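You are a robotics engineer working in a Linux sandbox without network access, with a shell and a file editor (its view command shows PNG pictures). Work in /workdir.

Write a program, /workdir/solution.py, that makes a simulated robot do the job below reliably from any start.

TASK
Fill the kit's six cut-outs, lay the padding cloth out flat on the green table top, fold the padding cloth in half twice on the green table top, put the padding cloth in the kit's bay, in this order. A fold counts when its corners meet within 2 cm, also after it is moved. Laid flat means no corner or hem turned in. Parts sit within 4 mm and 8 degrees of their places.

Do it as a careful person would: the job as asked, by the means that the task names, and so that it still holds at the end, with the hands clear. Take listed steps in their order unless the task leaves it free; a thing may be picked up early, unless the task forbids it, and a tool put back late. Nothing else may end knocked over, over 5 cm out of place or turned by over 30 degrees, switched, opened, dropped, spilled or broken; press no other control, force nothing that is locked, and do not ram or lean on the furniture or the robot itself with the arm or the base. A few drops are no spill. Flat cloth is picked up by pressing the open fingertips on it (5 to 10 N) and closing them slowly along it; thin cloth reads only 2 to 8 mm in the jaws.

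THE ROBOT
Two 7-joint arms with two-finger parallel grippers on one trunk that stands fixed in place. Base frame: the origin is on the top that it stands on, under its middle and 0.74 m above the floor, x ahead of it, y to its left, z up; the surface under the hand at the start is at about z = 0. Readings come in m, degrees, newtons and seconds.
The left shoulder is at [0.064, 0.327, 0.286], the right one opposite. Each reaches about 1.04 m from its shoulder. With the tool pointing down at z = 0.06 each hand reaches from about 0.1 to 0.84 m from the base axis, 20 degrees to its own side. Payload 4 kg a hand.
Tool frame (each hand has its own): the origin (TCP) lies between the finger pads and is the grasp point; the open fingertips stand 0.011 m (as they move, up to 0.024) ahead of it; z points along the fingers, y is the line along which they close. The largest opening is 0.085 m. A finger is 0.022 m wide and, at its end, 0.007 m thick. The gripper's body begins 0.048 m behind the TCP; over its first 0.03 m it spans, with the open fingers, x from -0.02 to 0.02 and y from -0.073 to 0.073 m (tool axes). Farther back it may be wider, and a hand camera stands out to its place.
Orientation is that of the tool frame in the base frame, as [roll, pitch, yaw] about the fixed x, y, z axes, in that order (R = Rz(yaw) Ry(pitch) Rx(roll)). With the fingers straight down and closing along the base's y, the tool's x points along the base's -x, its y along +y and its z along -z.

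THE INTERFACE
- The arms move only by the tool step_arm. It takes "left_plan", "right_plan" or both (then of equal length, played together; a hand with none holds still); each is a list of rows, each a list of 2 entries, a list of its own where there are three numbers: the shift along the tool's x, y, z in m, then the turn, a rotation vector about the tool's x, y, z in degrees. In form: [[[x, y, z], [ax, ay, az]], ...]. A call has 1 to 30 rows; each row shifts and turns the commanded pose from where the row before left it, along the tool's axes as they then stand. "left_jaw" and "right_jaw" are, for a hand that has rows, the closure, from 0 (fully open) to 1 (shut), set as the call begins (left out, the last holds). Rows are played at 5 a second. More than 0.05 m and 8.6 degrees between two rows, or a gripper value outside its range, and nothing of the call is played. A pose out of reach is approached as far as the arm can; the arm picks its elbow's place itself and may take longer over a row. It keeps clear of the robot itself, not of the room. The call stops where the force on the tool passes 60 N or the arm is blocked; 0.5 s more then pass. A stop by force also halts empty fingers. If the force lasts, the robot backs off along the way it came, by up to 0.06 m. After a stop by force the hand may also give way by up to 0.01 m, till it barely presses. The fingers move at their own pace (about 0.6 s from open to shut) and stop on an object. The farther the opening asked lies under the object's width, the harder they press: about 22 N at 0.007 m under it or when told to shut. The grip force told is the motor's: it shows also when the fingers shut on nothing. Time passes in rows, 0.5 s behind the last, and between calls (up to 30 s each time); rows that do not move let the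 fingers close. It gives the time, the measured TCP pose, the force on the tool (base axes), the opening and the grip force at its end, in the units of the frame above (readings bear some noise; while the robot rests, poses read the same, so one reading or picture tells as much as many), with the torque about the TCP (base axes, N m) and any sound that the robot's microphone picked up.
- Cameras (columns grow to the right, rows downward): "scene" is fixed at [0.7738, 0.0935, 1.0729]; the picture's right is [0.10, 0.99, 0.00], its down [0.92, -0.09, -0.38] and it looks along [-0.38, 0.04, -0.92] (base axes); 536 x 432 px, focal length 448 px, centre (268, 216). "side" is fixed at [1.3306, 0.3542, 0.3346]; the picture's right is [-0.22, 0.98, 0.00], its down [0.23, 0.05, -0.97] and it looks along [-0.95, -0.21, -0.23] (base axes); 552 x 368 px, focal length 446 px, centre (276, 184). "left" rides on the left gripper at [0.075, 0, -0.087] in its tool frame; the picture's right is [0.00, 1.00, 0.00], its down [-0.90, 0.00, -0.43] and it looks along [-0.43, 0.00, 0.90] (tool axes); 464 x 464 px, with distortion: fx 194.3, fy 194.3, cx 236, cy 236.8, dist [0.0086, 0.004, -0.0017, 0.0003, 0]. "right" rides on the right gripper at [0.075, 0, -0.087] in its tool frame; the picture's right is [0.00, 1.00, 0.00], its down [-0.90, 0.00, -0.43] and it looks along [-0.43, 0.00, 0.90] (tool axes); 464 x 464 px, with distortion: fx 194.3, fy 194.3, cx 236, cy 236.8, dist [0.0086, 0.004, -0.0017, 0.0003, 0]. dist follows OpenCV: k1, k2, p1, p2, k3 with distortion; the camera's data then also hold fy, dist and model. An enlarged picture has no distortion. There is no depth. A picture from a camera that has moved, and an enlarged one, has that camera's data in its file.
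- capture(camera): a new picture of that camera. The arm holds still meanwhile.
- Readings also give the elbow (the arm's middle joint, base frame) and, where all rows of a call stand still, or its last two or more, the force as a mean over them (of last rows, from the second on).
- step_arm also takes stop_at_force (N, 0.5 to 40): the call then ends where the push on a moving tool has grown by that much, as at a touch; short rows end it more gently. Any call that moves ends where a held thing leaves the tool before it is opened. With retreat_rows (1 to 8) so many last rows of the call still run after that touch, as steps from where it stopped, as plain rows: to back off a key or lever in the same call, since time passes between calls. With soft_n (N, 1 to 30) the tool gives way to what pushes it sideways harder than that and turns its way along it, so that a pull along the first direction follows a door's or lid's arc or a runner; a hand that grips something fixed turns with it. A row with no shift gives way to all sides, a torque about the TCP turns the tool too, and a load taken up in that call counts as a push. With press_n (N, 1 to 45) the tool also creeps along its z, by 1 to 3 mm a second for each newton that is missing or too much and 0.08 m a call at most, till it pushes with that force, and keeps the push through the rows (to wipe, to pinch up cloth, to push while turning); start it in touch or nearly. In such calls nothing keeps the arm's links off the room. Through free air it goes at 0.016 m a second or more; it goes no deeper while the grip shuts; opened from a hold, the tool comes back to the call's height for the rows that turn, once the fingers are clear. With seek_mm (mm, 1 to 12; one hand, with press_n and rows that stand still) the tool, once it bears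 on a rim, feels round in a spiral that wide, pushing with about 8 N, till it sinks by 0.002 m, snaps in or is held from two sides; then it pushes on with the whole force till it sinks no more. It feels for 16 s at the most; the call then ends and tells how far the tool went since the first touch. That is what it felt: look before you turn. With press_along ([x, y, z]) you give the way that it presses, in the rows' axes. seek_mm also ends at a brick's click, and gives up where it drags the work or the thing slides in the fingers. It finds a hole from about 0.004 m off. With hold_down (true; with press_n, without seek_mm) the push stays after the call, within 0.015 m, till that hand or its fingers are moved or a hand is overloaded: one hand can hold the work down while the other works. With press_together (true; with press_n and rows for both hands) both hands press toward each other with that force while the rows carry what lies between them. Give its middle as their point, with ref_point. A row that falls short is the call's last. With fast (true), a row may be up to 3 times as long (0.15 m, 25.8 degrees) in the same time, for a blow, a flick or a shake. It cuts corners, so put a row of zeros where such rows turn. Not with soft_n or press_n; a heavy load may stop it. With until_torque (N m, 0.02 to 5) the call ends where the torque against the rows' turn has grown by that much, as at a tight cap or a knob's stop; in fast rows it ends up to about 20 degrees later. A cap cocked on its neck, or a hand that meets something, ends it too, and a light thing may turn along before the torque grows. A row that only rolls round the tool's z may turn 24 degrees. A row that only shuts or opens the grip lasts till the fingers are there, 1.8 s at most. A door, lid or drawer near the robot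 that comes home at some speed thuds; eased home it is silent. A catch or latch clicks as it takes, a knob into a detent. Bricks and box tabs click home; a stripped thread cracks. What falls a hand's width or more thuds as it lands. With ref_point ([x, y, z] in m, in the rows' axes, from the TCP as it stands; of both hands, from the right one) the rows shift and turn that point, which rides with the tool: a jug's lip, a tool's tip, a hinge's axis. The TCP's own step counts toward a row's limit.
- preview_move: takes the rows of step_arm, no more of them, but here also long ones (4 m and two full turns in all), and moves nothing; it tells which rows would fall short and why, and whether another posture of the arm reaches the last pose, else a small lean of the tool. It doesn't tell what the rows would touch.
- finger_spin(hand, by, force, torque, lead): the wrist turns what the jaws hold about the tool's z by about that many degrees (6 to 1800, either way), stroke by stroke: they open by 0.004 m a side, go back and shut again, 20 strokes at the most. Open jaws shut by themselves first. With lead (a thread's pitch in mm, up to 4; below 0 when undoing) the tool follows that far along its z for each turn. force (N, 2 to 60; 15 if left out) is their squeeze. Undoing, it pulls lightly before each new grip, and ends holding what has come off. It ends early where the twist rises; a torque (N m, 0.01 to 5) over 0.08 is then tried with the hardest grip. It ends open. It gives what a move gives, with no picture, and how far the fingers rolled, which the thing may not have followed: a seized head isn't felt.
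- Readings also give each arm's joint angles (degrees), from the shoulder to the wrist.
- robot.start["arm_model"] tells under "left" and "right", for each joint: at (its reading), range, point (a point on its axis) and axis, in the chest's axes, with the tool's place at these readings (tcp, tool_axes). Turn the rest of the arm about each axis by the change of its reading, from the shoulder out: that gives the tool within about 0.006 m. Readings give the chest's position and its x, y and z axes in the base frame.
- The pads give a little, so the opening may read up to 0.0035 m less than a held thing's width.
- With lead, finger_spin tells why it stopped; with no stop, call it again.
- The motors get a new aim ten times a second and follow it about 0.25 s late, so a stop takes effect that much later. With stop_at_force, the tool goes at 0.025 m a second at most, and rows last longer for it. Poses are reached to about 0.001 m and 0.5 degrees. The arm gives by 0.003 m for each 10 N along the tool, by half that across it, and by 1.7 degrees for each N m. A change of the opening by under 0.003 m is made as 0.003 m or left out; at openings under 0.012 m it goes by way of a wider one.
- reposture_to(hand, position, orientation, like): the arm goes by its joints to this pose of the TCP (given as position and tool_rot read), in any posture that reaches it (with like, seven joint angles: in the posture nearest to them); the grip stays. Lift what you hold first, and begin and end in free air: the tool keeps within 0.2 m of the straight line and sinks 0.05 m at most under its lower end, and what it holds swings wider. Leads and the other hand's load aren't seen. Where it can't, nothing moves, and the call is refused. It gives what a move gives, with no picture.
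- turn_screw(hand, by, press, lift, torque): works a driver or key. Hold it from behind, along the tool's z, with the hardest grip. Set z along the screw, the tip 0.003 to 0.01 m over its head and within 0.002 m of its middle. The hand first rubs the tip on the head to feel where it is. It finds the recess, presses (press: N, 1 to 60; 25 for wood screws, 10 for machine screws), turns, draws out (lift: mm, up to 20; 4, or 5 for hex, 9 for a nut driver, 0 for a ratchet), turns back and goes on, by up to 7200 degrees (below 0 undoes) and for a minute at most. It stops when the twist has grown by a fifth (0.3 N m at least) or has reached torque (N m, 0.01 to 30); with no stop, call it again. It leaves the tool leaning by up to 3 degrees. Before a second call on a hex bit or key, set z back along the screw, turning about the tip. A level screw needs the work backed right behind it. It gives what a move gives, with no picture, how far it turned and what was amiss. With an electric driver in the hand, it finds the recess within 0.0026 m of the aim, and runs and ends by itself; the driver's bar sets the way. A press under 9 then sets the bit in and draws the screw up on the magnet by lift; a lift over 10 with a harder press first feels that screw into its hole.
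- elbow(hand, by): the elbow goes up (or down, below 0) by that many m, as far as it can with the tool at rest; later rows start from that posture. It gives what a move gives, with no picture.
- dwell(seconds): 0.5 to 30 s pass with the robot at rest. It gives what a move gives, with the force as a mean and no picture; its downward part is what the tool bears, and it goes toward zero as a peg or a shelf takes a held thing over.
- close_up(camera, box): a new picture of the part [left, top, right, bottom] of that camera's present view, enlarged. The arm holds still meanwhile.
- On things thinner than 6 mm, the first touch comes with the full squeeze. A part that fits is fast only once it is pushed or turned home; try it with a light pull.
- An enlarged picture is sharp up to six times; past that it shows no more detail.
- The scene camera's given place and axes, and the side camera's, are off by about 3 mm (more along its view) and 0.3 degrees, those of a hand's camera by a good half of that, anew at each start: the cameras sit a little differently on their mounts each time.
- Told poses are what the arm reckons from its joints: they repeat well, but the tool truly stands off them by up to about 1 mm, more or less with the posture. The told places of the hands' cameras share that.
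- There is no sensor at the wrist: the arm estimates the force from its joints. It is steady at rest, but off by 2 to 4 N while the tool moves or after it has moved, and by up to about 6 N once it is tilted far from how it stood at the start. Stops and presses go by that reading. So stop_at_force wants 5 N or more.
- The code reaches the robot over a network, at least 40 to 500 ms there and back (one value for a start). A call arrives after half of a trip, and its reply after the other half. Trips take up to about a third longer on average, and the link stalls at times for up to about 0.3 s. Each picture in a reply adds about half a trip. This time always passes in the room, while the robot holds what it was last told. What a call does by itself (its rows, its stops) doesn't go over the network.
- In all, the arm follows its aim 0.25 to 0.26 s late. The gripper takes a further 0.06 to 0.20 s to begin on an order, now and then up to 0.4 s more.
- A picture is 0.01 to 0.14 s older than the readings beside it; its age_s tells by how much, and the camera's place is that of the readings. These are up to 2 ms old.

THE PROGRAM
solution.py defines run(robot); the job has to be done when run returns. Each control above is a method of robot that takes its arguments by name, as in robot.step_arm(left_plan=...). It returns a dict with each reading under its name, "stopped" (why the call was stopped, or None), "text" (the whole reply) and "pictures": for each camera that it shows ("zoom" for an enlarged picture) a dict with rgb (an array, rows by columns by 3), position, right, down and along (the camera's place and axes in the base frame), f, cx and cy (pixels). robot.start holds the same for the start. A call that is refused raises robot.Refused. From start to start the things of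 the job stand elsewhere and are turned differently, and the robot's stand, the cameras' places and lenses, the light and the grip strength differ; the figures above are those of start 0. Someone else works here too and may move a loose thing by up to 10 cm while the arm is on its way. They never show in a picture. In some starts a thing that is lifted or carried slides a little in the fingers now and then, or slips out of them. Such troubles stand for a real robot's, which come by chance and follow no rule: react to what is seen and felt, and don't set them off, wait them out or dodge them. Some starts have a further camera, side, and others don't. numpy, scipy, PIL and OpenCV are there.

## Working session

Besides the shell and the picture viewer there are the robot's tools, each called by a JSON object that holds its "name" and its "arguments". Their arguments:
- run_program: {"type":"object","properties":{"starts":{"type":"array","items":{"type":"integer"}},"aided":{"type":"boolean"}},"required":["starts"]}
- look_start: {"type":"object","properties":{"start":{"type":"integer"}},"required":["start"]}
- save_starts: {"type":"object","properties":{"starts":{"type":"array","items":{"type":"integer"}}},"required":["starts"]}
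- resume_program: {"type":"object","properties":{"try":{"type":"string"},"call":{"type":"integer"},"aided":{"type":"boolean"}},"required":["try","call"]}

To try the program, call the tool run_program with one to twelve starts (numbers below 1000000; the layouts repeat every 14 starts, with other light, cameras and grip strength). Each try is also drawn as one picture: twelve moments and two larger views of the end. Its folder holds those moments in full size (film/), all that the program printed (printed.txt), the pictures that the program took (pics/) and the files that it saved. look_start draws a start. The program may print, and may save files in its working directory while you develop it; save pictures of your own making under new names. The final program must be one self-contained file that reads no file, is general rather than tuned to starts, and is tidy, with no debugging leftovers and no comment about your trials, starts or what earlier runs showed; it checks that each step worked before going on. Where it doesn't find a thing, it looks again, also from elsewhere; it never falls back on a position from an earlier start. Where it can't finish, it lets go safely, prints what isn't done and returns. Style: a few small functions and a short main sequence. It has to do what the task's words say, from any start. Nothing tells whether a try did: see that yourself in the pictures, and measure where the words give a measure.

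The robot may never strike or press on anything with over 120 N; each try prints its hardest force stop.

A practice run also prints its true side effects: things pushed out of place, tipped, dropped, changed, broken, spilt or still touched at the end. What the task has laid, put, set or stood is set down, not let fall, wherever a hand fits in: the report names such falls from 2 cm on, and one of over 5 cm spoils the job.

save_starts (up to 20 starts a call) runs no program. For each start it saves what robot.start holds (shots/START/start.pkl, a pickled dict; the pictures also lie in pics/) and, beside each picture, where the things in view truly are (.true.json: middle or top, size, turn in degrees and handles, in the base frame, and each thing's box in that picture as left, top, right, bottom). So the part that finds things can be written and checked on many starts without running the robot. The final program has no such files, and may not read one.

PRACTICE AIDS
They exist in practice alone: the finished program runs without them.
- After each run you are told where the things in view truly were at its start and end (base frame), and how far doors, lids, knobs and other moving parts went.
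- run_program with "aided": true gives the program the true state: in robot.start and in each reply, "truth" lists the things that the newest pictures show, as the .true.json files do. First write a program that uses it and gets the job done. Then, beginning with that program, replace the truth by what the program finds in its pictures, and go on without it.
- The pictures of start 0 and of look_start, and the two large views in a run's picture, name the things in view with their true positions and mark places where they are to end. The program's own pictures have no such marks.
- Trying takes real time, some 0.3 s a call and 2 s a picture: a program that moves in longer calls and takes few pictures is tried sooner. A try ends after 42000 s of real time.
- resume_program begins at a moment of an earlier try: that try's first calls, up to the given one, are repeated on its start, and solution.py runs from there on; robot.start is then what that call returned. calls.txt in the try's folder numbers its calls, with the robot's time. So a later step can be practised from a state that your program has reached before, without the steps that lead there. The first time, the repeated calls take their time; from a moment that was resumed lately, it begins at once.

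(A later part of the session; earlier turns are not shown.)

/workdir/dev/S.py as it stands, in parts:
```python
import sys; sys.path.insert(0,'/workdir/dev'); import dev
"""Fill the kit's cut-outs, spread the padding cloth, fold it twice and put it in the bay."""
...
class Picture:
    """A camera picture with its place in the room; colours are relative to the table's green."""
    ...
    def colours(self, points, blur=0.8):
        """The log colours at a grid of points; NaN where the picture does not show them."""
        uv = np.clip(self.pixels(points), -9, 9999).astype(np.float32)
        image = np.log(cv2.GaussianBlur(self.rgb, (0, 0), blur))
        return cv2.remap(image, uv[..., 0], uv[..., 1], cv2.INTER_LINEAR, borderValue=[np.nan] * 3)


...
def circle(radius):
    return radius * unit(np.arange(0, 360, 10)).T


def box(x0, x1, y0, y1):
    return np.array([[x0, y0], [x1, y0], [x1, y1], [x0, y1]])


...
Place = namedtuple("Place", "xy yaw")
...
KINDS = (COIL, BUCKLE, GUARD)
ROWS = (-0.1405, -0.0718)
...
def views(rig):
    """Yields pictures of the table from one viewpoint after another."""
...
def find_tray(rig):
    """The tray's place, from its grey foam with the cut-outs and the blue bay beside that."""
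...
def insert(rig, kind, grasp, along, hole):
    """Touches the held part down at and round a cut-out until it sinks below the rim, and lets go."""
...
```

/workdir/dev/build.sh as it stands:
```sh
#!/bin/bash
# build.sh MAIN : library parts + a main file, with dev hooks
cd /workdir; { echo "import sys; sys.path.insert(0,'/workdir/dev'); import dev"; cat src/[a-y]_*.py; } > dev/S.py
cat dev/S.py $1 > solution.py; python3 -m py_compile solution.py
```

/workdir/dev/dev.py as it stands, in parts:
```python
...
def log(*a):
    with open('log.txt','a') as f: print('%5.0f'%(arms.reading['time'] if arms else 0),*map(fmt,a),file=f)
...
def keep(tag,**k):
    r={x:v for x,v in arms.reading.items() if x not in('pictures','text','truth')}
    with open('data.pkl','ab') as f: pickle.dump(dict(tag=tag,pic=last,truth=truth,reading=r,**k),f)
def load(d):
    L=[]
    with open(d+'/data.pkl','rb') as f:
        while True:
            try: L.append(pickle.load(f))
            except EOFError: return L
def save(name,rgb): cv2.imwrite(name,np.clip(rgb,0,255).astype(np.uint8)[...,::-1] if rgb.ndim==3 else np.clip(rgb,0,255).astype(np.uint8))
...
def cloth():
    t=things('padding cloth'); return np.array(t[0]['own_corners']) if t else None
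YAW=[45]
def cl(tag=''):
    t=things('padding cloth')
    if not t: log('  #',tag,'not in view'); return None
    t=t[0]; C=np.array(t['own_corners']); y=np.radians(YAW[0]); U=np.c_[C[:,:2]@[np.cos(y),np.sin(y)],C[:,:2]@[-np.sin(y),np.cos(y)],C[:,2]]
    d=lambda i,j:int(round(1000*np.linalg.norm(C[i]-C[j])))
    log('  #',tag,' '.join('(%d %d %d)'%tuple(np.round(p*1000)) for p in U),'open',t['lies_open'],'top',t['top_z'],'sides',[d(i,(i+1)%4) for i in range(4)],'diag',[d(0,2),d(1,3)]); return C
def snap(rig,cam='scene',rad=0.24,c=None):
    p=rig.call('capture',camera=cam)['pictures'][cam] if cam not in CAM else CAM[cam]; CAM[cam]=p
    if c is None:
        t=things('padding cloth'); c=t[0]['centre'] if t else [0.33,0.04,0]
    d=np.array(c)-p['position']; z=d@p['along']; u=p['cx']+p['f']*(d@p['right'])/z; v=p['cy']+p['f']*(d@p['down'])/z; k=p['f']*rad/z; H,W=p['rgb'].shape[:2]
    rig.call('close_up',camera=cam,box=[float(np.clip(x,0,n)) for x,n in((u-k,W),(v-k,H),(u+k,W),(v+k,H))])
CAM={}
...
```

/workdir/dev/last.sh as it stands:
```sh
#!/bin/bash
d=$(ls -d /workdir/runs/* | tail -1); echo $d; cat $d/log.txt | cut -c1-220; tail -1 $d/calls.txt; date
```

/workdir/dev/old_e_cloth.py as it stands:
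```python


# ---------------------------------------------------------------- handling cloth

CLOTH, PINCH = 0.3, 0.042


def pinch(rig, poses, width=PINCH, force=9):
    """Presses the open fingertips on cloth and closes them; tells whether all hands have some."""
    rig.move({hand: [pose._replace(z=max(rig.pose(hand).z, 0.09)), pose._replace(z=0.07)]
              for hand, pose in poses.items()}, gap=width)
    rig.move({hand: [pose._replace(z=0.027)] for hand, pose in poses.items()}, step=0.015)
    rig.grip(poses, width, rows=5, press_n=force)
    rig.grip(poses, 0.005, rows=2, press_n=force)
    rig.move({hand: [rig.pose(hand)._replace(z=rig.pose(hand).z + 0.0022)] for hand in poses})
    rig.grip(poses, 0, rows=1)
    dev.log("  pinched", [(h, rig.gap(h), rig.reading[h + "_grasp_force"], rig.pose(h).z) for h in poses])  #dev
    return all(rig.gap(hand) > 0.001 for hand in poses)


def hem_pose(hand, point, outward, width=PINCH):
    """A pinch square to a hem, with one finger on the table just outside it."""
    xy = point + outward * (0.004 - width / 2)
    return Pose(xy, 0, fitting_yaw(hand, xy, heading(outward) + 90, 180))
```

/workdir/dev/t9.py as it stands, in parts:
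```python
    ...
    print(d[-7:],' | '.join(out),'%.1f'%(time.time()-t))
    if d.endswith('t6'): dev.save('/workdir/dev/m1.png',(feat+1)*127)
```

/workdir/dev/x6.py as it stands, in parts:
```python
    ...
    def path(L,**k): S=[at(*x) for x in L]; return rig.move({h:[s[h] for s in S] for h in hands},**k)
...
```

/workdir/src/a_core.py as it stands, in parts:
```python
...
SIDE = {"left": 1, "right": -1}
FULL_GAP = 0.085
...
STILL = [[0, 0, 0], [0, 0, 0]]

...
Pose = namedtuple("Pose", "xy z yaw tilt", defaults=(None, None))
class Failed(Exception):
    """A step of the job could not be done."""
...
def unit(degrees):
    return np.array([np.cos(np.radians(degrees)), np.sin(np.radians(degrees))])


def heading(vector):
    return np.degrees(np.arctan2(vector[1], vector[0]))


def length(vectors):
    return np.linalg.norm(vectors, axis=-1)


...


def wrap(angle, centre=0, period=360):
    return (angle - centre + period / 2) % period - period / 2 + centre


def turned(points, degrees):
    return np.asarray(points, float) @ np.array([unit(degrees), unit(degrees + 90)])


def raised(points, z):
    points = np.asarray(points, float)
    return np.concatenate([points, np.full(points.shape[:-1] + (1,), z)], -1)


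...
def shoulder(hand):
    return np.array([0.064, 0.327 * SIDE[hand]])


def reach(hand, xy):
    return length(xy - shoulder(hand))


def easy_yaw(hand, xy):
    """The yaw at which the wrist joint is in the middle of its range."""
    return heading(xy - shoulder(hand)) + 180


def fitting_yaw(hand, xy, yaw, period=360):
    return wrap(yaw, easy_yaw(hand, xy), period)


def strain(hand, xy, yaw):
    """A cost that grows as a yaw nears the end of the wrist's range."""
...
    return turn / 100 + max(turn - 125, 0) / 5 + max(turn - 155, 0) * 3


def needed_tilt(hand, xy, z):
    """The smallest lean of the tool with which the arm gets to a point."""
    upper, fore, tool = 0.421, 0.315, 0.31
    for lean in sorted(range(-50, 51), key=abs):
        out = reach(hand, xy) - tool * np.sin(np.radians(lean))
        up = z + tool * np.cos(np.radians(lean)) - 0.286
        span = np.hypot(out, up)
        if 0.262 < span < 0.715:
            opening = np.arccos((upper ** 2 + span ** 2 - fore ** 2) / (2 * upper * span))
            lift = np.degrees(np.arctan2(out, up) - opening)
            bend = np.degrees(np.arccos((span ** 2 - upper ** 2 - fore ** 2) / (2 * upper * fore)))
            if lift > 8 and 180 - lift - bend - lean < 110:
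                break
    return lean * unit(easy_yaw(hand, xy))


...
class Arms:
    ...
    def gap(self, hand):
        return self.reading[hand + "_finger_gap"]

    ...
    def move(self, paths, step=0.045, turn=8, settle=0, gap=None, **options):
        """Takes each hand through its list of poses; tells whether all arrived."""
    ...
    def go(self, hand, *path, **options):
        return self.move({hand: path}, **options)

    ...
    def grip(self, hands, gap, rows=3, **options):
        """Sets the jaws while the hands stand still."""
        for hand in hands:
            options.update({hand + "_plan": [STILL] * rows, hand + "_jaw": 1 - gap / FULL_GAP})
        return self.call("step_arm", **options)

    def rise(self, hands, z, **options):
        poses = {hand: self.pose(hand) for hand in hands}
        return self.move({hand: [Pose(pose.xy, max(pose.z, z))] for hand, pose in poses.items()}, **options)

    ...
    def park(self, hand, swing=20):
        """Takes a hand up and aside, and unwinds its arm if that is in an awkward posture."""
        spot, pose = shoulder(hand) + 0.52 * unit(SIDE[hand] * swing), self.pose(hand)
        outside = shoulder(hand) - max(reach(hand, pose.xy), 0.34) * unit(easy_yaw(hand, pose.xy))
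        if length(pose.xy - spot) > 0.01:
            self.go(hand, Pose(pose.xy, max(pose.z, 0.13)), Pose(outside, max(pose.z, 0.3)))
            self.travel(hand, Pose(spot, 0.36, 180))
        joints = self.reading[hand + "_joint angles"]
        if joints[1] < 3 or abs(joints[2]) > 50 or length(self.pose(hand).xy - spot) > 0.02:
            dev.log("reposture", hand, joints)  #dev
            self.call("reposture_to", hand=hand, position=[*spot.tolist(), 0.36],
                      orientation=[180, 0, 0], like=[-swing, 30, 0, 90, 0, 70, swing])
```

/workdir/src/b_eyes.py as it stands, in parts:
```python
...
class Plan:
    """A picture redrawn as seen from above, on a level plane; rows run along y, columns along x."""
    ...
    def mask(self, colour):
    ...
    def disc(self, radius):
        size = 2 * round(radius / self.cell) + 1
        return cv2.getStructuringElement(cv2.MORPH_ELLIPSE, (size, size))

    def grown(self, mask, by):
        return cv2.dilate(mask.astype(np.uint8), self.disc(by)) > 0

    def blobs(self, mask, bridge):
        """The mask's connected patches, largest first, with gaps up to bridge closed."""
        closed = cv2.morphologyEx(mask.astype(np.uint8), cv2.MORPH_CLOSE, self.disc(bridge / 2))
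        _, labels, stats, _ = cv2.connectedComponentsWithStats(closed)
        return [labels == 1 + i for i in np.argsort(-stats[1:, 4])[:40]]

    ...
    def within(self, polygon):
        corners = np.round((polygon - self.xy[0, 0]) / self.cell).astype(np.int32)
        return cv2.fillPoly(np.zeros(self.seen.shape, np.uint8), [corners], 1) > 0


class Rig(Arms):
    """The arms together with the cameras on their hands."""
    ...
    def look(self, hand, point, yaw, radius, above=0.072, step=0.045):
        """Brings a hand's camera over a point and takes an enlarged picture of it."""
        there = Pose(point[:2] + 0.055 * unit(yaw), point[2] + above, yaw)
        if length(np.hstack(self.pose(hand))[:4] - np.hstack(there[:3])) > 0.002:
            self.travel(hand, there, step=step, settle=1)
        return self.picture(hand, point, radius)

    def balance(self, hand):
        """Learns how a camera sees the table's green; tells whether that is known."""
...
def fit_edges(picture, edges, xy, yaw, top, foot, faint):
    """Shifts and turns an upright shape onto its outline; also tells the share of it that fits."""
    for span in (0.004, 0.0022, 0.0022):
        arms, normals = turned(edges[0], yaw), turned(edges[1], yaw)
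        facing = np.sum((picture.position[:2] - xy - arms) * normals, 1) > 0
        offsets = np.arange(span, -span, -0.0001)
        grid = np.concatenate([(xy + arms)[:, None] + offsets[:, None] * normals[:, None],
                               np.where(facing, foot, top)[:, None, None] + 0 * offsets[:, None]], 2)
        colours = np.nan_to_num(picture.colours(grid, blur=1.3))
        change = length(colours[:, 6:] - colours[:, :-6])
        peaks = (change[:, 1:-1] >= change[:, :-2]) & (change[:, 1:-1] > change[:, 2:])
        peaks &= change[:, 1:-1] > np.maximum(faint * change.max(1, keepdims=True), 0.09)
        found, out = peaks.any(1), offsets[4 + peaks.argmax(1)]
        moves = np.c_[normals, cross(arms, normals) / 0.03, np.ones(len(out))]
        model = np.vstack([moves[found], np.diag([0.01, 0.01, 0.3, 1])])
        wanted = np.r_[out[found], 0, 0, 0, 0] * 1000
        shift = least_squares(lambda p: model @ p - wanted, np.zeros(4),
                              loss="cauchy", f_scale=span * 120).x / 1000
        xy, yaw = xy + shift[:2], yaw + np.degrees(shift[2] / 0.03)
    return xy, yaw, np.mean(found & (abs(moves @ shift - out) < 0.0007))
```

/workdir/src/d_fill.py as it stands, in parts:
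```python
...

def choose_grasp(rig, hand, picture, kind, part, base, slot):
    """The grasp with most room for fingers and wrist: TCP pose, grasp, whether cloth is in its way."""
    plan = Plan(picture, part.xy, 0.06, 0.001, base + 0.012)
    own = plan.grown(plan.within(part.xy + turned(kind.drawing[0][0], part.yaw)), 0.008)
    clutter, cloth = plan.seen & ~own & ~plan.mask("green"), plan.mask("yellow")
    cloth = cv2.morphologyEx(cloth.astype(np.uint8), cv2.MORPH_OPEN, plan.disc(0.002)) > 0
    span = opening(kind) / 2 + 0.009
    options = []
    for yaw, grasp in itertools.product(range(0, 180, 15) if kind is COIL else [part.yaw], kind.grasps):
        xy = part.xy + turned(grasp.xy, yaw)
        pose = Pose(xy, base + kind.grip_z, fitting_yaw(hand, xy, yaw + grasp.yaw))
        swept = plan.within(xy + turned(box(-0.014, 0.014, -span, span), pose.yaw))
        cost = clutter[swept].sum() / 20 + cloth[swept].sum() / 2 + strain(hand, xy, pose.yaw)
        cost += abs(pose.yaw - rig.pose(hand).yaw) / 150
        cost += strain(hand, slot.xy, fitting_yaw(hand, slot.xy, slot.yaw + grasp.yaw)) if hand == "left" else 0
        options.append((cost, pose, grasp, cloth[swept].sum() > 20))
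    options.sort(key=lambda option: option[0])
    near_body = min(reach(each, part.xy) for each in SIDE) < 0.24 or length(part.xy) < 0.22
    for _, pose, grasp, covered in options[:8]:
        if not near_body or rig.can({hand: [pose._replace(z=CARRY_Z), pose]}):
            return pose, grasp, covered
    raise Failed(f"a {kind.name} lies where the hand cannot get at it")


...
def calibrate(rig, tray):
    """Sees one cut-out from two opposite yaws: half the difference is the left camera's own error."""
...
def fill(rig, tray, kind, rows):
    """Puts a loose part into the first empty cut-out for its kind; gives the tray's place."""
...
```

```bash
cd /workdir && python3 - <<'E'
import re
p='src/d_fill.py'; s=open(p).read()
old=s[s.index('def strain('):s.index('def choose_grasp')]
s=s.replace(old,'')
s=s.replace("strain(hand, slot.xy, slot.yaw + grasp.yaw) if hand","strain(hand, slot.xy, fitting_yaw(hand, slot.xy, slot.yaw + grasp.yaw)) if hand")
open(p,'w').write(s)
p='src/a_core.py'; s=open(p).read()
s=s.replace('''def needed_tilt(''','''def strain(hand, xy, yaw):
    """A cost that grows as a yaw nears the end of the wrist's range."""
    turn = abs(yaw - easy_yaw(hand, xy))
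    return turn / 100 + max(turn - 125, 0) / 5 + max(turn - 155, 0) * 3


def needed_tilt(''')
s=s.replace("max(reach(hand, pose.xy), 0.46)","max(reach(hand, pose.xy), 0.34)")
s=s.replace('''def wrap(angle''','''def cross(a, b):
    return a[..., 0] * b[..., 1] - a[..., 1] * b[..., 0]


def wrap(angle''')
s=s.replace('''STILL = [''','''OTHER = {"left": "right", "right": "left"}
STILL = [''')
open(p,'w').write(s)
p='src/b_eyes.py'; s=open(p).read()
s=s.replace("lever = arms[:, 0] * normals[:, 1] - arms[:, 1] * normals[:, 0]\n        moves = np.c_[normals, lever / 0.03,","moves = np.c_[normals, cross(arms, normals) / 0.03,")
open(p,'w').write(s)
E
cat > src/e_shape.py <<'E'


# ---------------------------------------------------------------- seeing the cloth

CLOTH, SPACING, SURVEY_Z = 0.3, 0.002, 0.38
Corner = namedtuple("Corner", "tip behind ahead angle index")


def trace(picture, centre, half):
    """The largest patch of cloth in a picture, as evenly spaced points counter-clockwise round it."""
    plan = Plan(picture, centre, half, 0.001 if half < 0.35 else 0.002, 0.002)
    cloth = cv2.morphologyEx(plan.mask("yellow").astype(np.uint8), cv2.MORPH_OPEN, plan.disc(0.002))
    for blob in plan.blobs(cloth, 0.006)[:5]:
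        border = plan.grown(blob, 0.012) & ~blob
        if blob.sum() * plan.cell ** 2 < 0.003 or (plan.mask("green") | plan.mask("blue"))[border].mean() < 0.25:
            continue
        column, row = max(cv2.findContours(blob.astype(np.uint8), 0, 1)[0], key=len)[::-1, 0].T
        ring = plan.xy[row, column]
        ring = np.mean([np.roll(ring, shift, 0) for shift in (-1, 0, 1)], 0)
        run = np.r_[0, np.cumsum(length(np.diff(ring, axis=0)))]
        return np.array([np.interp(np.arange(0, run[-1], SPACING), run, each) for each in ring.T]).T
    return None


def area(outline):
    return cross(outline, np.roll(outline, -1, 0)).sum() / 2


def middle(outline):
    return np.array(cv2.minEnclosingCircle(outline.astype(np.float32) * 1000)[0]) / 1000


def fit_line(points):
    """A point on the line through some points, and its direction from the first to the last."""
    dx, dy, x, y = cv2.fitLine(np.float32(points) * 1000, cv2.DIST_HUBER, 0, 0.01, 0.001).ravel()
    way = np.array([dx, dy], float)
    return np.array([x, y], float) / 1000, way * np.sign(way @ (points[-1] - points[0]))


def meet(first, second):
    return first[0] + first[1] * cross(second[0] - first[0], second[1]) / cross(first[1], second[1])


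def corners(outline):
    """The outline's pointed places, each with the directions of the edges that leave it."""
    behind, ahead = np.roll(outline, 12, 0) - outline, np.roll(outline, -12, 0) - outline
    angles = (heading(behind.T) - heading(ahead.T)) % 360
    found = []
    for index in np.flatnonzero(angles < 135):
        if angles[index] == np.roll(angles, 8 - index)[:17].min():
            lines = [fit_line(outline[(index + way * np.arange(4, 21)) % len(outline)]) for way in (-1, 1)]
            angle = (heading(lines[0][1]) - heading(lines[1][1])) % 360
            if 20 < angle < 140:
                tip = meet(*lines) if length(meet(*lines) - outline[index]) < 0.008 else outline[index]
                found.append(Corner(tip, lines[0][1], lines[1][1], angle, index))
    return found


def inward(corner):
    return unit(heading(corner.behind + corner.ahead))


def frame(outline):
    """The four corners, counter-clockwise, where the outline's four main sides would meet."""
    points = cv2.boxPoints(cv2.minAreaRect(np.float32(outline) * 1000)).astype(float) / 1000
    for _ in range(2):
        marks = np.sort([length(outline - point).argmin() for point in points])
        sides = np.split(np.roll(outline, -marks[0], 0), marks[1:] - marks[0])
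        if min(map(len, sides)) < 10:
            break
        lines = [fit_line(side) for side in sides]
        points = np.array([meet(lines[i - 1], lines[i]) for i in range(4)])
    return points


def view_cloth(rig, hand, near, radius=0.26, turn=0):
    """The cloth's outline as a hand's camera sees it from above a place."""
    yaw = easy_yaw(hand, near) + turn
    picture = rig.look(hand, raised(near, 0), yaw, radius, above=SURVEY_Z * radius / 0.26)
    outline = trace(picture, near, radius + 0.02) if rig.balance(hand) else None
    dev.keep("cloth", c=near, half=radius + 0.02, outline=outline, green=rig.green.get(hand), hand=hand, bias=rig.bias[hand])  #dev
    return outline


def survey(rig, near):
    """Clears the view and gives the cloth's outline, looking for it elsewhere if need be."""
    rig.park("right")
    rig.park("left")
    rig.grip(SIDE, 0)
    places = (trace(picture, (0.35, 0.1), 0.6) for picture in views(rig))
    for _ in range(8):
        near = shoulder("left") - np.clip(reach("left", near), 0.33, 0.62) * unit(easy_yaw("left", near))
        near[0] = max(near[0], 0.2)
        outline = view_cloth(rig, "left", near)
        if outline is not None and length(outline - near).max() < 0.245:
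            return outline
        if outline is None:
            outline = next((each for each in places if each is not None), None)
        if outline is None:
            break
        if length(middle(outline) - near) < 0.02:
            return outline
        near = middle(outline)
    raise Failed("the cloth was not found")


def work_place(rig, tray):
    """Where on the table the open cloth has most room, and the way along which it is laid there."""
    way = wrap(tray.yaw, 10, 90)
    wanted, free = 0.345 * unit(way / 5), False
    for turn in (-45, 45):
        picture = rig.look("left", raised(wanted, 0), easy_yaw("left", wanted) + turn, 0.6, above=SURVEY_Z)
        plan = Plan(picture, wanted, 0.4, 0.004)
        free |= plan.mask("green") | plan.mask("yellow")
    taken = ~plan.blobs(free, 0.03)[0]
    square = plan.within(wanted + turned(box(-CLOTH, CLOTH, -CLOTH, CLOTH) / 2, way))
    room = cv2.distanceTransform(1 - cv2.dilate(np.uint8(taken), np.uint8(square)), cv2.DIST_L2, 5) * plan.cell
    merit = np.minimum(room, 0.045) - 0.4 * length(plan.xy - wanted)
    dev.save("room.png", np.dstack([taken * 255, room * 3000, square * 100])[::-1])  #dev
    return Place(plan.xy.reshape(-1, 2)[merit.argmax()], way)
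E
git mv 2>/dev/null; mv src/e_cloth.py dev/old_e_cloth.py
cat > src/f_hands.py <<'E'


# ---------------------------------------------------------------- handling the cloth

PINCH, TOUCH_Z, HOVER_Z = 0.042, 0.027, 0.11


def stance(rig, grips, turn=0, goal=None):
    """Poses for some (place, closing direction) pairs, easy on the wrists there and after a turn."""
    options = []
    for flips in itertools.product((90, -90), repeat=len(grips)):
        poses = {hand: Pose(xy, TOUCH_Z, fitting_yaw(hand, xy, closing + flip))
                 for (hand, (xy, closing)), flip in zip(grips.items(), flips)}
        cost = sum(strain(hand, xy, yaw) + strain(hand, xy if goal is None else goal, yaw + turn)
                   for hand, (xy, _, yaw, _) in poses.items())
        bodies = [np.array([xy, xy - 0.08 * unit(yaw)]) for xy, _, yaw, _ in poses.values()]
        if len(bodies) == 2:
            cost += 300 * max(0.115 - length(bodies[0][:, None] - bodies[1]).min(), 0)
        options.append((cost, poses))
    return min(options, key=lambda option: option[0])[1]


def come_down(rig, poses, gap):
    """Brings the fingertips just over the table; tells whether all hands got there."""
    for hand, pose in poses.items():
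        rig.rise([hand], HOVER_Z)
        rig.travel(hand, pose._replace(z=max(rig.pose(hand).z, HOVER_Z)), pose._replace(z=HOVER_Z), gap=gap)
    return (rig.move({hand: [pose._replace(z=pose.z + 0.04)] for hand, pose in poses.items()})
            and rig.move({hand: [pose] for hand, pose in poses.items()}, step=0.015))


def holding(rig, hands):
    return all(rig.gap(hand) > 0.001 for hand in hands)


def pinch(rig, poses, width=PINCH, force=9):
    """Presses the open fingertips on cloth and closes them; tells whether all hands have some."""
    if not come_down(rig, poses, width):
        return False
    rig.grip(poses, width, rows=5, press_n=force)
    rig.grip(poses, 0.005, rows=2, press_n=force)
    rig.move({hand: [rig.pose(hand)._replace(z=rig.pose(hand).z + 0.0022)] for hand in poses})
    rig.grip(poses, 0, rows=1)
    dev.log("  pinched", [(h, rig.gap(h), rig.reading[h + "_grasp_force"], rig.pose(h).xy, rig.pose(h).yaw) for h in poses])  #dev
    dev.cl("pinched")  #dev
    return holding(rig, poses)


def let_go(rig, hands):
    """Lowers whatever cloth the hands hold to the table, opens them and lifts them clear."""
    low = {hand: [Pose(rig.pose(hand).xy, 0.05)] for hand in hands
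           if holding(rig, [hand]) and rig.pose(hand).z > 0.06 and rig.gap(hand) < 0.015}
    if low:
        rig.move(low, step=0.03)
    rig.grip(hands, 0.03)
    rig.rise(hands, HOVER_Z, step=0.02)


def lay(rig, hands, turn, end, depth, span=None, floor=0.0):
    """Lifts the held cloth till it hangs, turns it, and draws it down onto the table up to a place."""
    held = {hand: rig.pose(hand) for hand in hands}
    centre = np.mean([pose.xy for pose in held.values()], 0)
    travel, top, low = depth + 0.04, depth + 0.05 + floor, 0.03 + floor
    start = end.xy - travel * unit(end.yaw)

    def through(stops, **options):
        paths = {}
        for hand, pose in held.items():
            arm = pose.xy - centre
            widen = span / 2 / length(arm) - 1 if span else 0
            paths[hand] = [Pose(xy + turned(arm, turn * share) * (1 + widen * min(3 * share, 1)), z,
                                pose.yaw + turn * share) for xy, z, share in stops]
        return rig.move(paths, **options) and holding(rig, hands)

    lift = [(centre + (start - centre) * share, top * height, share)
            for share, height in ((0.02, 0.3), (0.2, 0.6), (0.4, 0.9), (0.6, 1), (0.8, 1), (1, 1))]
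    draw = [(start + (end.xy - start) * share, low + (top - low) * height, 1)
            for share, height in ((0.14, 0.83), (0.42, 0.58), (0.68, 0.28), (0.87, 0.03), (1, 0))]
    if not through(lift, step=0.025, settle=5):
        return False
    dev.cl("hang"); dev.peek(rig, "side")  #dev
    return through(draw, step=0.012 + depth / 25)
E
cat > src/g_spread.py <<'E'


# ---------------------------------------------------------------- laying the cloth out flat

def tip_grip(corner):
    return corner.tip + 0.03 * inward(corner), heading(inward(corner)) + 90


def take_tip(rig, work, outline, attempt):
    """Pinches a point of the cloth that sticks out; gives the hand that has it, or None."""
    options = []
    for corner, hand in itertools.product(corners(outline), SIDE):
        xy = tip_grip(corner)[0]
        cost = abs(corner.angle - 85) / 40 - 25 * length(corner.tip - outline.mean(0))
        cost += 3 * abs(reach(hand, xy) - 0.45) + 30 * max(0.17 - min(length(xy), *(reach(each, xy) for each in SIDE)), 0)
        if 0.24 < reach(hand, xy) < 0.72:
            options.append((cost, hand, corner))
    options.sort(key=lambda option: option[0])
    for _, hand, corner in options[attempt % 3:] + options[:attempt % 3]:
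        poses = stance(rig, {hand: tip_grip(corner)})
        rig.park(OTHER[hand])
        dev.log("tip", hand, corner.tip, corner.angle, dev.which(corner.tip))  #dev
        if pinch(rig, poses):
            return hand
        let_go(rig, [hand])
        return None
    return None


def draw_out(rig, work, hand):
    """Hangs the cloth from one hand and draws it along the table; gives the corner that trails."""
    lane, yaw = np.array([0, SIDE[hand]]), 180 - 90 * SIDE[hand]
    centre = work.xy + (0.03, 0)
    rig.go(hand, Pose(rig.pose(hand).xy, 0.12), step=0.025)
    rig.travel(hand, Pose(centre, 0.36, yaw), Pose(centre - 0.2 * lane, 0.46, yaw), step=0.035, settle=5)
    dev.cl("hang"); dev.peek(rig, "side")  #dev
    rig.go(hand, *[Pose(centre + along * lane, z) for along, z in ((-0.06, 0.33), (0.16, 0.1), (0.23, 0.05))], step=0.025)
    dev.cl("drawn")  #dev
    if not holding(rig, [hand]):
        return None
    outline = view_cloth(rig, OTHER[hand], centre - 0.1 * lane, 0.17, SIDE[hand] * 45)
    found = [] if outline is None else corners(outline)
    return max(found, key=lambda corner: length(corner.tip - rig.pose(hand).xy), default=None)


def unfurl(rig, work, outline, attempt):
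    """Lays the cloth down hanging from a corner and a far hem, which leaves a whole hem free."""
    hand = take_tip(rig, work, outline, attempt)
    for last in (False, False, True):
        corner = hand and draw_out(rig, work, hand)
        if not corner:
            return
        other, held = OTHER[hand], rig.pose(hand).xy
        dev.log("trailing", corner.tip, corner.angle, length(corner.tip - held), dev.which(corner.tip))  #dev
        if length(corner.tip - held) > 0.35 or last:
            break
        if not pinch(rig, stance(rig, {other: tip_grip(corner)})):
            return
        let_go(rig, [hand])
        rig.park(hand)
        hand = other
    hem = min(corner.behind, corner.ahead, key=lambda way: way[0])
    xy = corner.tip + 0.07 * hem + 0.022 * unit(heading(held - corner.tip - 0.07 * hem))
    if pinch(rig, stance(rig, {other: (xy, heading(held - xy) + 90)})):
        line = rig.pose("left").xy - rig.pose("right").xy
        lay(rig, SIDE, wrap(90 - heading(line)), Place(np.array([work.xy[0] - 0.08, 0]), 180), 0.23)
        dev.cl("laid")  #dev


def free_hem(outline, facing):
    """The two corners of the edge that is most like a whole hem, and how unlike one it is."""
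    options = []
    for first, second in itertools.permutations(corners(outline), 2):
        chord = second.tip - first.tip
        between = np.roll(outline, -first.index, 0)[:(second.index - first.index) % len(outline)]
        if 0.22 < length(chord) < 0.325 and len(between) * SPACING < 0.38:
            bends = [abs(wrap(heading(way) - heading(chord))) for way in (first.ahead, -second.behind)]
            cost = (abs(first.angle - 90) + abs(second.angle - 90) + sum(bends) / 2) / 40
            cost += abs(length(chord) - 0.296) / 0.03 + abs(cross(between - first.tip, chord)).max() / 0.012
            cost += (1 - unit(heading(chord) - 90) @ unit(facing)) / 2
            options.append((cost, first, second))
    return min(options, key=lambda option: option[0], default=(np.inf, None, None))


def shake_out(rig, work, first, second):
    """Takes the cloth up by the two corners of a hem and lays it down open."""
    grips = [(corner.tip + 0.017 * (corner.ahead + corner.behind), heading(along))
             for corner, along in ((first, first.ahead), (second, second.behind))]
    facing = heading(second.tip - first.tip) - 90
    options = []
    for way, (right, left) in ((work.yaw, grips), (work.yaw + 180, grips[::-1])):
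        turn = wrap(way - facing)
        cost = reach("left", left[0]) + reach("right", right[0]) + abs(turn) / 500
        options.append((cost, way, turn, {"left": left, "right": right}))
    _, way, turn, grips = min(options, key=lambda option: option[0])
    dev.log("hem", first.tip, second.tip, first.angle, second.angle, dev.which(first.tip), dev.which(second.tip), "way", way, "turn", turn)  #dev
    end = Place(work.xy + (CLOTH / 2 - 0.017) * unit(way), way)
    if pinch(rig, stance(rig, grips, turn, work.xy)) and lay(rig, SIDE, turn, end, CLOTH - 0.017, 0.255):
        dev.cl("laid")  #dev
        rig.grip(SIDE, 0, rows=4, press_n=4)
        wider = {hand: [Pose(rig.pose(hand).xy + 0.026 * SIDE[hand] * unit(work.yaw + 90), rig.pose(hand).z)] for hand in SIDE}
        rig.move(wider, step=0.01, gap=0.052, press_n=4)
        rig.rise(SIDE, HOVER_Z, step=0.02)


def spread(rig, work):
    """Opens the cloth out on the table and gives its outline."""
    facing = None
    for attempt in range(5):
        outline = survey(rig, work.xy)
        dev.cl("SURVEY %d area %.2f" % (attempt, area(outline) / CLOTH ** 2))  #dev
        if area(outline) > 0.85 * CLOTH ** 2:
            return outline
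        cost, first, second = free_hem(outline, facing or 0)
        dev.log("hem cost", cost)  #dev
        if cost < 4 and area(outline) > 0.35 * CLOTH ** 2:
            shake_out(rig, work, first, second)
        else:
            unfurl(rig, work, outline, attempt)
        let_go(rig, SIDE)
    raise Failed("the cloth could not be laid out flat")
E
cat >> dev/dev.py <<'E'
LASTC=[None]
def which(xy):
    C=cloth()
    if C is None: return None
    d=np.linalg.norm(C[:,:2]-xy,axis=1); return 'c%d@%dmm'%(d.argmin(),d.min()*1000)
def peek(rig,cam):
    if cam not in rig.robot.start['pictures'] and cam not in CAM and not RESUMED[0]: return
    try: snap(rig,cam,0.27)
    except Exception as e: return
    keep('peek')
RESUMED=[False]
E
cat > dev/x7.py <<'E'

def parts(rig,tray):
    calibrate(rig,tray)
    for kind in KINDS:
        for rows in (ROWS,ROWS[::-1]):
            dev.log('FILL',kind.name,rows[0])
            try: tray=fill(rig,tray,kind,rows)
            except Failed as e: dev.log('FAILED',e); rig.grip(SIDE,0.06); rig.park('left'); rig.park('right')
    return tray
def run(robot):
    rig=Rig(robot); dev.RESUMED[0]=robot.start['time']>1; rig.park('right'); rig.park('left')
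    try:
        tray=find_tray(rig); dev.YAW[0]=wrap(tray.yaw,10,90)
        if not dev.RESUMED[0]: tray=parts(rig,tray)
        rig.park('left'); dev.log('CLOTH calls',dev.N,'real',dev.time.time()-dev.T0)
        work=work_place(rig,tray); dev.log('work',work)
        spread(rig,work)
    except Failed as e: dev.log('FAILED',e)
    dev.log('real',dev.time.time()-dev.T0)
E
dev/build.sh dev/x7.py
```

```text
(no output)
```

{"name": "resume_program", "arguments": {"try": "044_start1", "call": 134, "aided": true}}

```text
start 1: the program ran to its end; ended at 433 s after 105 calls; force stops 0; side effects: none; picture: runs/050_start1/film.png
truly, at the start (base frame, m): lashing coil middle [0.487, 0.115, 0.013], turned -172.0 degrees; small cam buckle middle [0.365, 0.107, 0.01], turned 15.0 degrees; edge guard middle [0.468, -0.074, 0.018], turned -124.0 degrees; lashing coil middle [0.368, 0.233, 0.013], turned 60.0 degrees; small cam buckle middle [0.398, 0.024, 0.01], turned 176.0 degrees; edge guard middle [0.591, 0.073, 0.018], turned -91.0 degrees; padding cloth middle [0.121, -0.167, 0.022], its own corners [[0.09, -0.264, 0.007], [0.153, -0.201, 0.002], [0.199, -0.129, 0.001], [0.06, -0.129, 0.001]], 19% lying open; green table top top [0.276, 0.163, 0.0], turned 45.0 degrees; kit's bay top [0.54, 0.365, 0.004], turned 45.0 degrees; leaflet middle [0.347, 0.513, 0.133], turned 50.0 degrees; kit tray middle [0.594, 0.311, 0.012], turned 45.0 degrees
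truly, at the end (base frame, m): lashing coil middle [0.598, 0.213, 0.029], turned 158.0 degrees; small cam buckle middle [0.649, 0.265, 0.026], turned 45.0 degrees; edge guard middle [0.697, 0.312, 0.034], turned 45.0 degrees; lashing coil middle [0.646, 0.165, 0.029], turned 31.0 degrees; small cam buckle middle [0.698, 0.215, 0.026], turned 45.0 degrees; edge guard middle [0.745, 0.263, 0.034], turned 45.0 degrees; padding cloth middle [0.337, 0.055, 0.002], its own corners [[0.116, 0.056, 0.011], [0.339, -0.13, 0.018], [0.556, 0.057, 0.006], [0.334, 0.263, 0.013]], 97% lying open; green table top top [0.276, 0.163, 0.0], turned 45.0 degrees; kit's bay top [0.54, 0.365, 0.004], turned 45.0 degrees
```

```bash
cd /workdir && dev/last.sh
```

```text
/workdir/runs/050_start1
  222 tray 0.8293 [0.591 0.309] 45
  227 CLOTH calls [5] real 141.9
  235 work [[0.3408 0.054 ] 45]
  248   # SURVEY 0 area 0.20 (-123 -250 7) (-34 -250 2) (49 -232 1) (-49 -134 1) open 0.19 top 0.057 sides [89 85 139 138] diag [174 118]
  248 hem cost inf
  248 tip left [ 0.1959 -0.1247] 99.96 c2@5mm
  261   pinched [[left 0.0029 32.7 [ 0.1661 -0.1226] 174.9]]
  261   # pinched (-117 -255 6) (-28 -251 1) (57 -234 23) (-49 -134 1) open 0.17 top 0.058 sides [89 89 148 139] diag [176 119]
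  268   # hang (178 -286 146) (165 -375 188) (131 -398 458) (197 -361 310) open 0.1 top 0.458 sides [99 273 166 182] diag [335 127]
  274   # drawn (305 -181 1) (344 -217 18) (433 -91 43) (459 -129 6) open 0.27 top 0.061 sides [56 156 59 162] diag [162 145]
  297   # SURVEY 1 area 0.31 (305 -181 1) (346 -217 17) (438 -99 28) (472 -129 1) open 0.28 top 0.059 sides [56 150 53 175] diag [159 155]
  297 hem cost 2.942
  297 tip left [0.274  0.0793] 80.8 c0@70mm
  315   pinched [[left 0.004 3.3 [0.2967 0.0991] 224.8]]
  315   # pinched (299 -165 1) (346 -219 14) (437 -105 22) (477 -129 1) open 0.27 top 0.06 sides [73 146 51 181] diag [152 159]
  323   # hang (192 -368 380) (154 -325 264) (140 -434 98) (141 -413 163) open 0.12 top 0.457 sides [129 199 68 227] diag [294 134]
  328   # drawn (502 -74 6) (344 -122 1) (247 -342 5) (310 -264 4) open 0.34 top 0.047 sides [166 241 100 271] diag [370 147]
  332 trailing [ 0.4218 -0.0675] 44.85 0.3552 c2@4mm
  343   pinched [[right 0.0029 33.3 [0.3931 0.0196] 274.8]]
  343   # pinched (502 -74 5) (344 -122 1) (240 -335 6) (301 -252 1) open 0.3 top 0.047 sides [166 237 103 269] diag [370 137]
  348   # hang (509 -281 201) (367 -364 108) (223 -535 242) (368 -388 4) open 0.14 top 0.278 sides [189 260 315 265] diag [384 107]
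  352   # laid (337 -64 21) (260 -257 2) (40 -355 8) (351 -371 12) open 0.62 top 0.033 sides [209 241 312 307] diag [416 145]
  367 reposture left [-44.2 39.3 -59 56 33.5 99.2 -1.9]
  379   # SURVEY 2 area 0.71 (344 -60 12) (260 -257 2) (39 -356 4) (351 -371 12) open 0.66 top 0.026 sides [214 242 312 310] diag [425 146]
  379 hem cost 0.9474
  379 hem [ 0.2773 -0.2228] [ 0.5115 -0.0126] 86.05 90.11 c2@2mm c3@2mm way 45 turn 93.09
  400   pinched [[left 0.0055 3.2 [ 0.4849 -0.0177] 132.7] [right 0.0064 5.9 [ 0.2843 -0.1942] 132.7]]
  400   # pinched (355 -65 13) (260 -257 2) (62 -359 1) (329 -353 27) open 0.65 top 0.027 sides [214 223 269 289] diag [415 121]
  407   # hang (46 -47 42) (52 -330 65) (101 -329 300) (91 -76 330) open 0.2 top 0.33 sides [284 240 254 293] diag [386 369]
  412   # laid (121 -42 11) (148 -332 18) (435 -329 6) (412 -74 32) open 0.93 top 0.032 sides [291 287 258 293] diag [425 369]
  433   # SURVEY 3 area 1.07 (122 -42 11) (148 -332 18) (433 -353 6) (422 -50 13) open 0.97 top 0.018 sides [290 287 303 301] diag [440 393]
  433 real 583.6
239 433.1 s close_up
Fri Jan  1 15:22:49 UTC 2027
```

```bash
cd /workdir && cat > dev/vw.py <<'E'
# vw.py COLS SIZE [tags] run...   montage of kept cloth views
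import sys; sys.path.insert(0,'/workdir/dev')
from S import *
import glob,os
def tile(r,size,name):
    if r['tag']=='peek':
        im=np.asarray(r['pic']['rgb']); h,w=im.shape[:2]; k=size/max(h,w); o=np.zeros((size,size,3),np.uint8); im=cv2.resize(im,(int(w*k),int(h*k)),interpolation=cv2.INTER_AREA); o[:im.shape[0],:im.shape[1]]=im
    else:
        p=Picture(r['pic']); c=r['c']; half=r['half']
        if r.get('outline') is not None and os.environ.get('FIT','1')=='1':
            c=middle(r['outline']); half=length(r['outline']-c).max()+0.025
        g=np.dstack(np.meshgrid(np.arange(size),np.arange(size)))*(2*half/size)-half
        xy=c+np.dstack([g[...,1],g[...,0]])   # x down, y right
        o=np.exp(np.nan_to_num(p.colours(raised(xy,r.get('z',0.002)),0.4))); o=np.clip(o*215/np.percentile(o[...,0],97),0,255).astype(np.uint8).copy()
        px=lambda q:tuple(np.round((np.array(q[:2])-c+half)[::-1]*size/2/half).astype(int).tolist())
        if r.get('outline') is not None and os.environ.get('OUT','1')=='1':
            for q in r['outline'][::4]: cv2.circle(o,px(q),0,(0,0,255),-1)
            for k in corners(r['outline']): cv2.circle(o,px(k.tip),2,(0,255,255),-1)
        for t in r['truth'] or []:
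            if t['name']=='padding cloth':
                for i,q in enumerate(t['own_corners']): cv2.circle(o,px(q),1,(255,0,0),-1); cv2.putText(o,str(i),px(q),0,0.4,(255,0,0),1)
    cv2.putText(o,'%s t%d'%(name,r['reading']['time']),(2,11),0,0.4,(255,255,255),1); return o
cols,size,tags=int(sys.argv[1]),int(sys.argv[2]),sys.argv[3].split(',')
T=[]
for a in sys.argv[4:]:
    a,_,sl=a.partition('@')
    for d in sorted(glob.glob('/workdir/runs/'+a),key=lambda d:(d.split('_start')[0],int(d.split('start')[-1]))):
        L=[r for r in dev.load(d) if r['tag'] in tags]
        if sl: L=eval('L[%s]'%sl); L=L if isinstance(L,list) else [L]
        T+=[tile(r,size,d.split('start')[-1]) for r in L]
        if os.environ.get('ROW'): T+=[T[0]*0]*(-len(T)%cols)
T+=[T[0]*0]*(-len(T)%cols)
dev.save('/workdir/dev/m1.png',np.vstack([np.hstack(T[i:i+cols]) for i in range(0,len(T),cols)]))
E
python3 dev/vw.py 5 330 cloth,peek 050_start1
```

```text
(no output)
```

View /workdir/dev/m1.png

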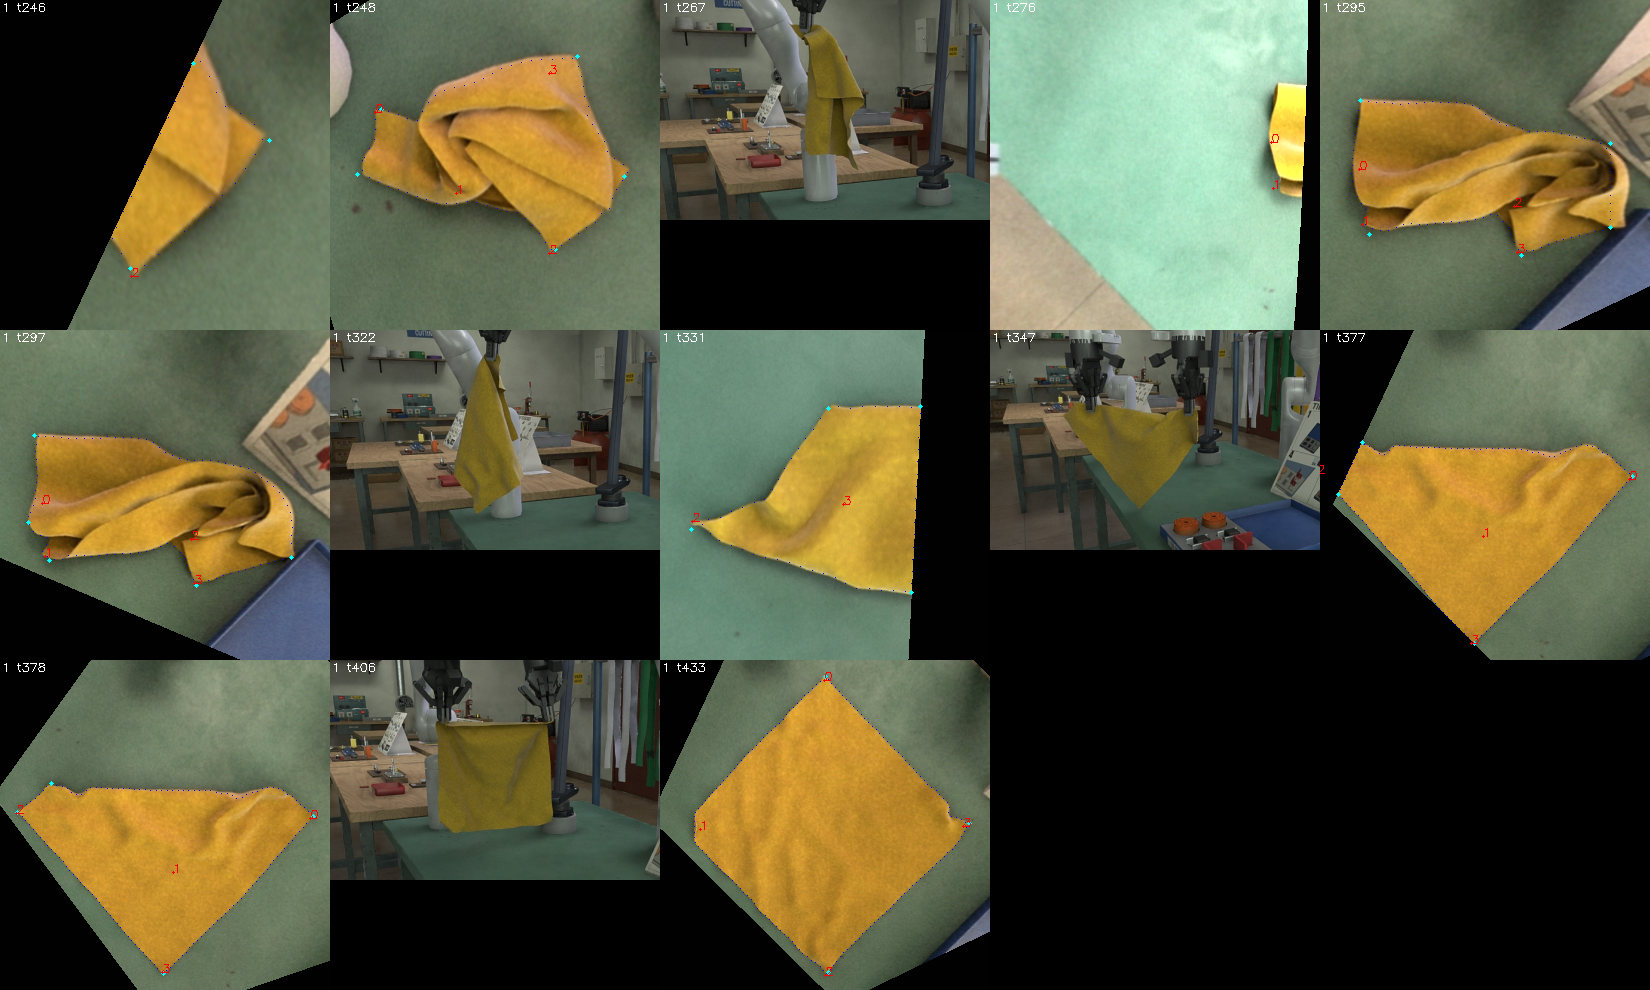

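```bash
cd /workdir && cat > dev/x8.py <<'E'

def nrm(v): return v/length(v)
def best_hand(xy): return min(SIDE,key=lambda h:abs(reach(h,xy)-0.45))
def side(rig,xy,r=0.06):
    dev.snap(rig,'side',r,[*xy,0.01]); dev.keep('peek')
def skim(rig,tip,out,z=0.029):
    h=best_hand(tip); P=stance(rig,{h:(tip-0.07*out,heading(out))}); P={h:P[h]._replace(z=z)}
    come_down(rig,P,0); rig.go(h,Pose(tip+0.025*out,z),step=0.008); dev.cl('skimmed '+h); rig.rise([h],0.08); dev.cl('risen'); return h
def dab(rig,h,xy,F=5):
    rig.go(h,Pose(xy,0.05)); rig.go(h,Pose(xy,0.028),step=0.01); rig.grip([h],0,rows=4,press_n=F); dev.log('z',rig.pose(h).z); rig.rise([h],0.08,step=0.02); dev.cl('dabbed')
def run(robot):
    rig=Rig(robot); dev.RESUMED[0]=True; rig.park('right'); rig.park('left'); rig.balance('left'); dev.snap(rig,'side')
    o=survey(rig,np.array([0.34,0.055])); F=frame(o); C=dev.cl('start'); dev.log(F,length(F-np.roll(F,1,0)),length(F[:2]-F[2:]))
    for i in (1,3,0):
        q=F[length(F-C[i,:2]).argmin()]; out=nrm(q-F.mean(0)); side(rig,q)
        h=skim(rig,q,out); side(rig,q); dab(rig,h,q-0.018*out); side(rig,q); rig.park(h)
    o=survey(rig,np.array([0.34,0.055])); F=frame(o); C=dev.cl('ironed'); dev.log(F,length(F-np.roll(F,1,0)),length(F[:2]-F[2:]))
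    d=length(F[:2]-F[2:]); k=d.argmin(); a,b=sorted([F[k],F[k+2]],key=lambda p:-p[1]); out=nrm(a-b); amount=(d.max()-d.min())/2
    P=stance(rig,{'left':(a-0.03*out,heading(out)),'right':(b+0.03*out,heading(out))})
    come_down(rig,P,0); rig.grip(P,0,rows=4,press_n=3); dev.cl('pressed')
    for k in range(4):
        rig.move({h:[Pose(P[h].xy+SIDE[h]*out*amount*(k+1)/4,rig.pose(h).z)] for h in P},step=0.004,press_n=3); dev.cl('slid %.0f'%(2000*amount*(k+1)/4))
    rig.rise(P,0.1,step=0.02); dev.cl('risen')
    o=survey(rig,np.array([0.34,0.055])); F=frame(o); C=dev.cl('squared'); dev.log(F,length(F-np.roll(F,1,0)),length(F[:2]-F[2:]))
E
python3 - <<'E'
p='/workdir/src/e_shape.py'; s=open(p).read()
s=s.replace('''    picture = rig.look(hand, raised(near, 0), yaw, radius, above=SURVEY_Z * radius / 0.26)
    outline = trace(picture, near, radius + 0.02) if rig.balance(hand) else None
''','''    picture = rig.look(hand, raised(near, 0), yaw, radius, above=SURVEY_Z * radius / 0.26)
    outline = trace(picture, near, radius + 0.02)
''')
open(p,'w').write(s)
p='/workdir/src/b_eyes.py'; s=open(p).read()
s=s.replace('''            self.travel(hand, there, step=step, settle=1)
''','''            self.travel(hand, there, step=step, settle=1)
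        self.balance(hand)
''')
open(p,'w').write(s)
E
sed -i 's/rig.balance(.left.); dev.snap/dev.snap/' dev/x8.py; dev/build.sh dev/x8.py
```

```text
(no output)
```

{"name": "resume_program", "arguments": {"try": "050_start1", "call": 239, "aided": true}}

```text
start 1: the program ran to its end; ended at 557 s after 79 calls; force stops 0; side effects: none; picture: runs/051_start1/film.png
truly, at the start (base frame, m): lashing coil middle [0.487, 0.115, 0.013], turned -172.0 degrees; small cam buckle middle [0.365, 0.107, 0.01], turned 15.0 degrees; edge guard middle [0.468, -0.074, 0.018], turned -124.0 degrees; lashing coil middle [0.368, 0.233, 0.013], turned 60.0 degrees; small cam buckle middle [0.398, 0.024, 0.01], turned 176.0 degrees; edge guard middle [0.591, 0.073, 0.018], turned -91.0 degrees; padding cloth middle [0.121, -0.167, 0.022], its own corners [[0.09, -0.264, 0.007], [0.153, -0.201, 0.002], [0.199, -0.129, 0.001], [0.06, -0.129, 0.001]], 19% lying open; green table top top [0.276, 0.163, 0.0], turned 45.0 degrees; kit's bay top [0.54, 0.365, 0.004], turned 45.0 degrees; leaflet middle [0.347, 0.513, 0.133], turned 50.0 degrees; kit tray middle [0.594, 0.311, 0.012], turned 45.0 degrees
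truly, at the end (base frame, m): lashing coil middle [0.598, 0.213, 0.029], turned 158.0 degrees; small cam buckle middle [0.649, 0.265, 0.026], turned 45.0 degrees; edge guard middle [0.697, 0.312, 0.034], turned 45.0 degrees; lashing coil middle [0.646, 0.165, 0.029], turned 31.0 degrees; small cam buckle middle [0.698, 0.215, 0.026], turned 45.0 degrees; edge guard middle [0.745, 0.263, 0.034], turned 45.0 degrees; padding cloth middle [0.339, 0.132, 0.002], its own corners [[0.117, 0.143, 0.007], [0.327, -0.068, 0.016], [0.563, 0.122, 0.005], [0.342, 0.334, 0.009]], 93% lying open; green table top top [0.276, 0.163, 0.0], turned 45.0 degrees; kit's bay top [0.54, 0.365, 0.004], turned 45.0 degrees
```

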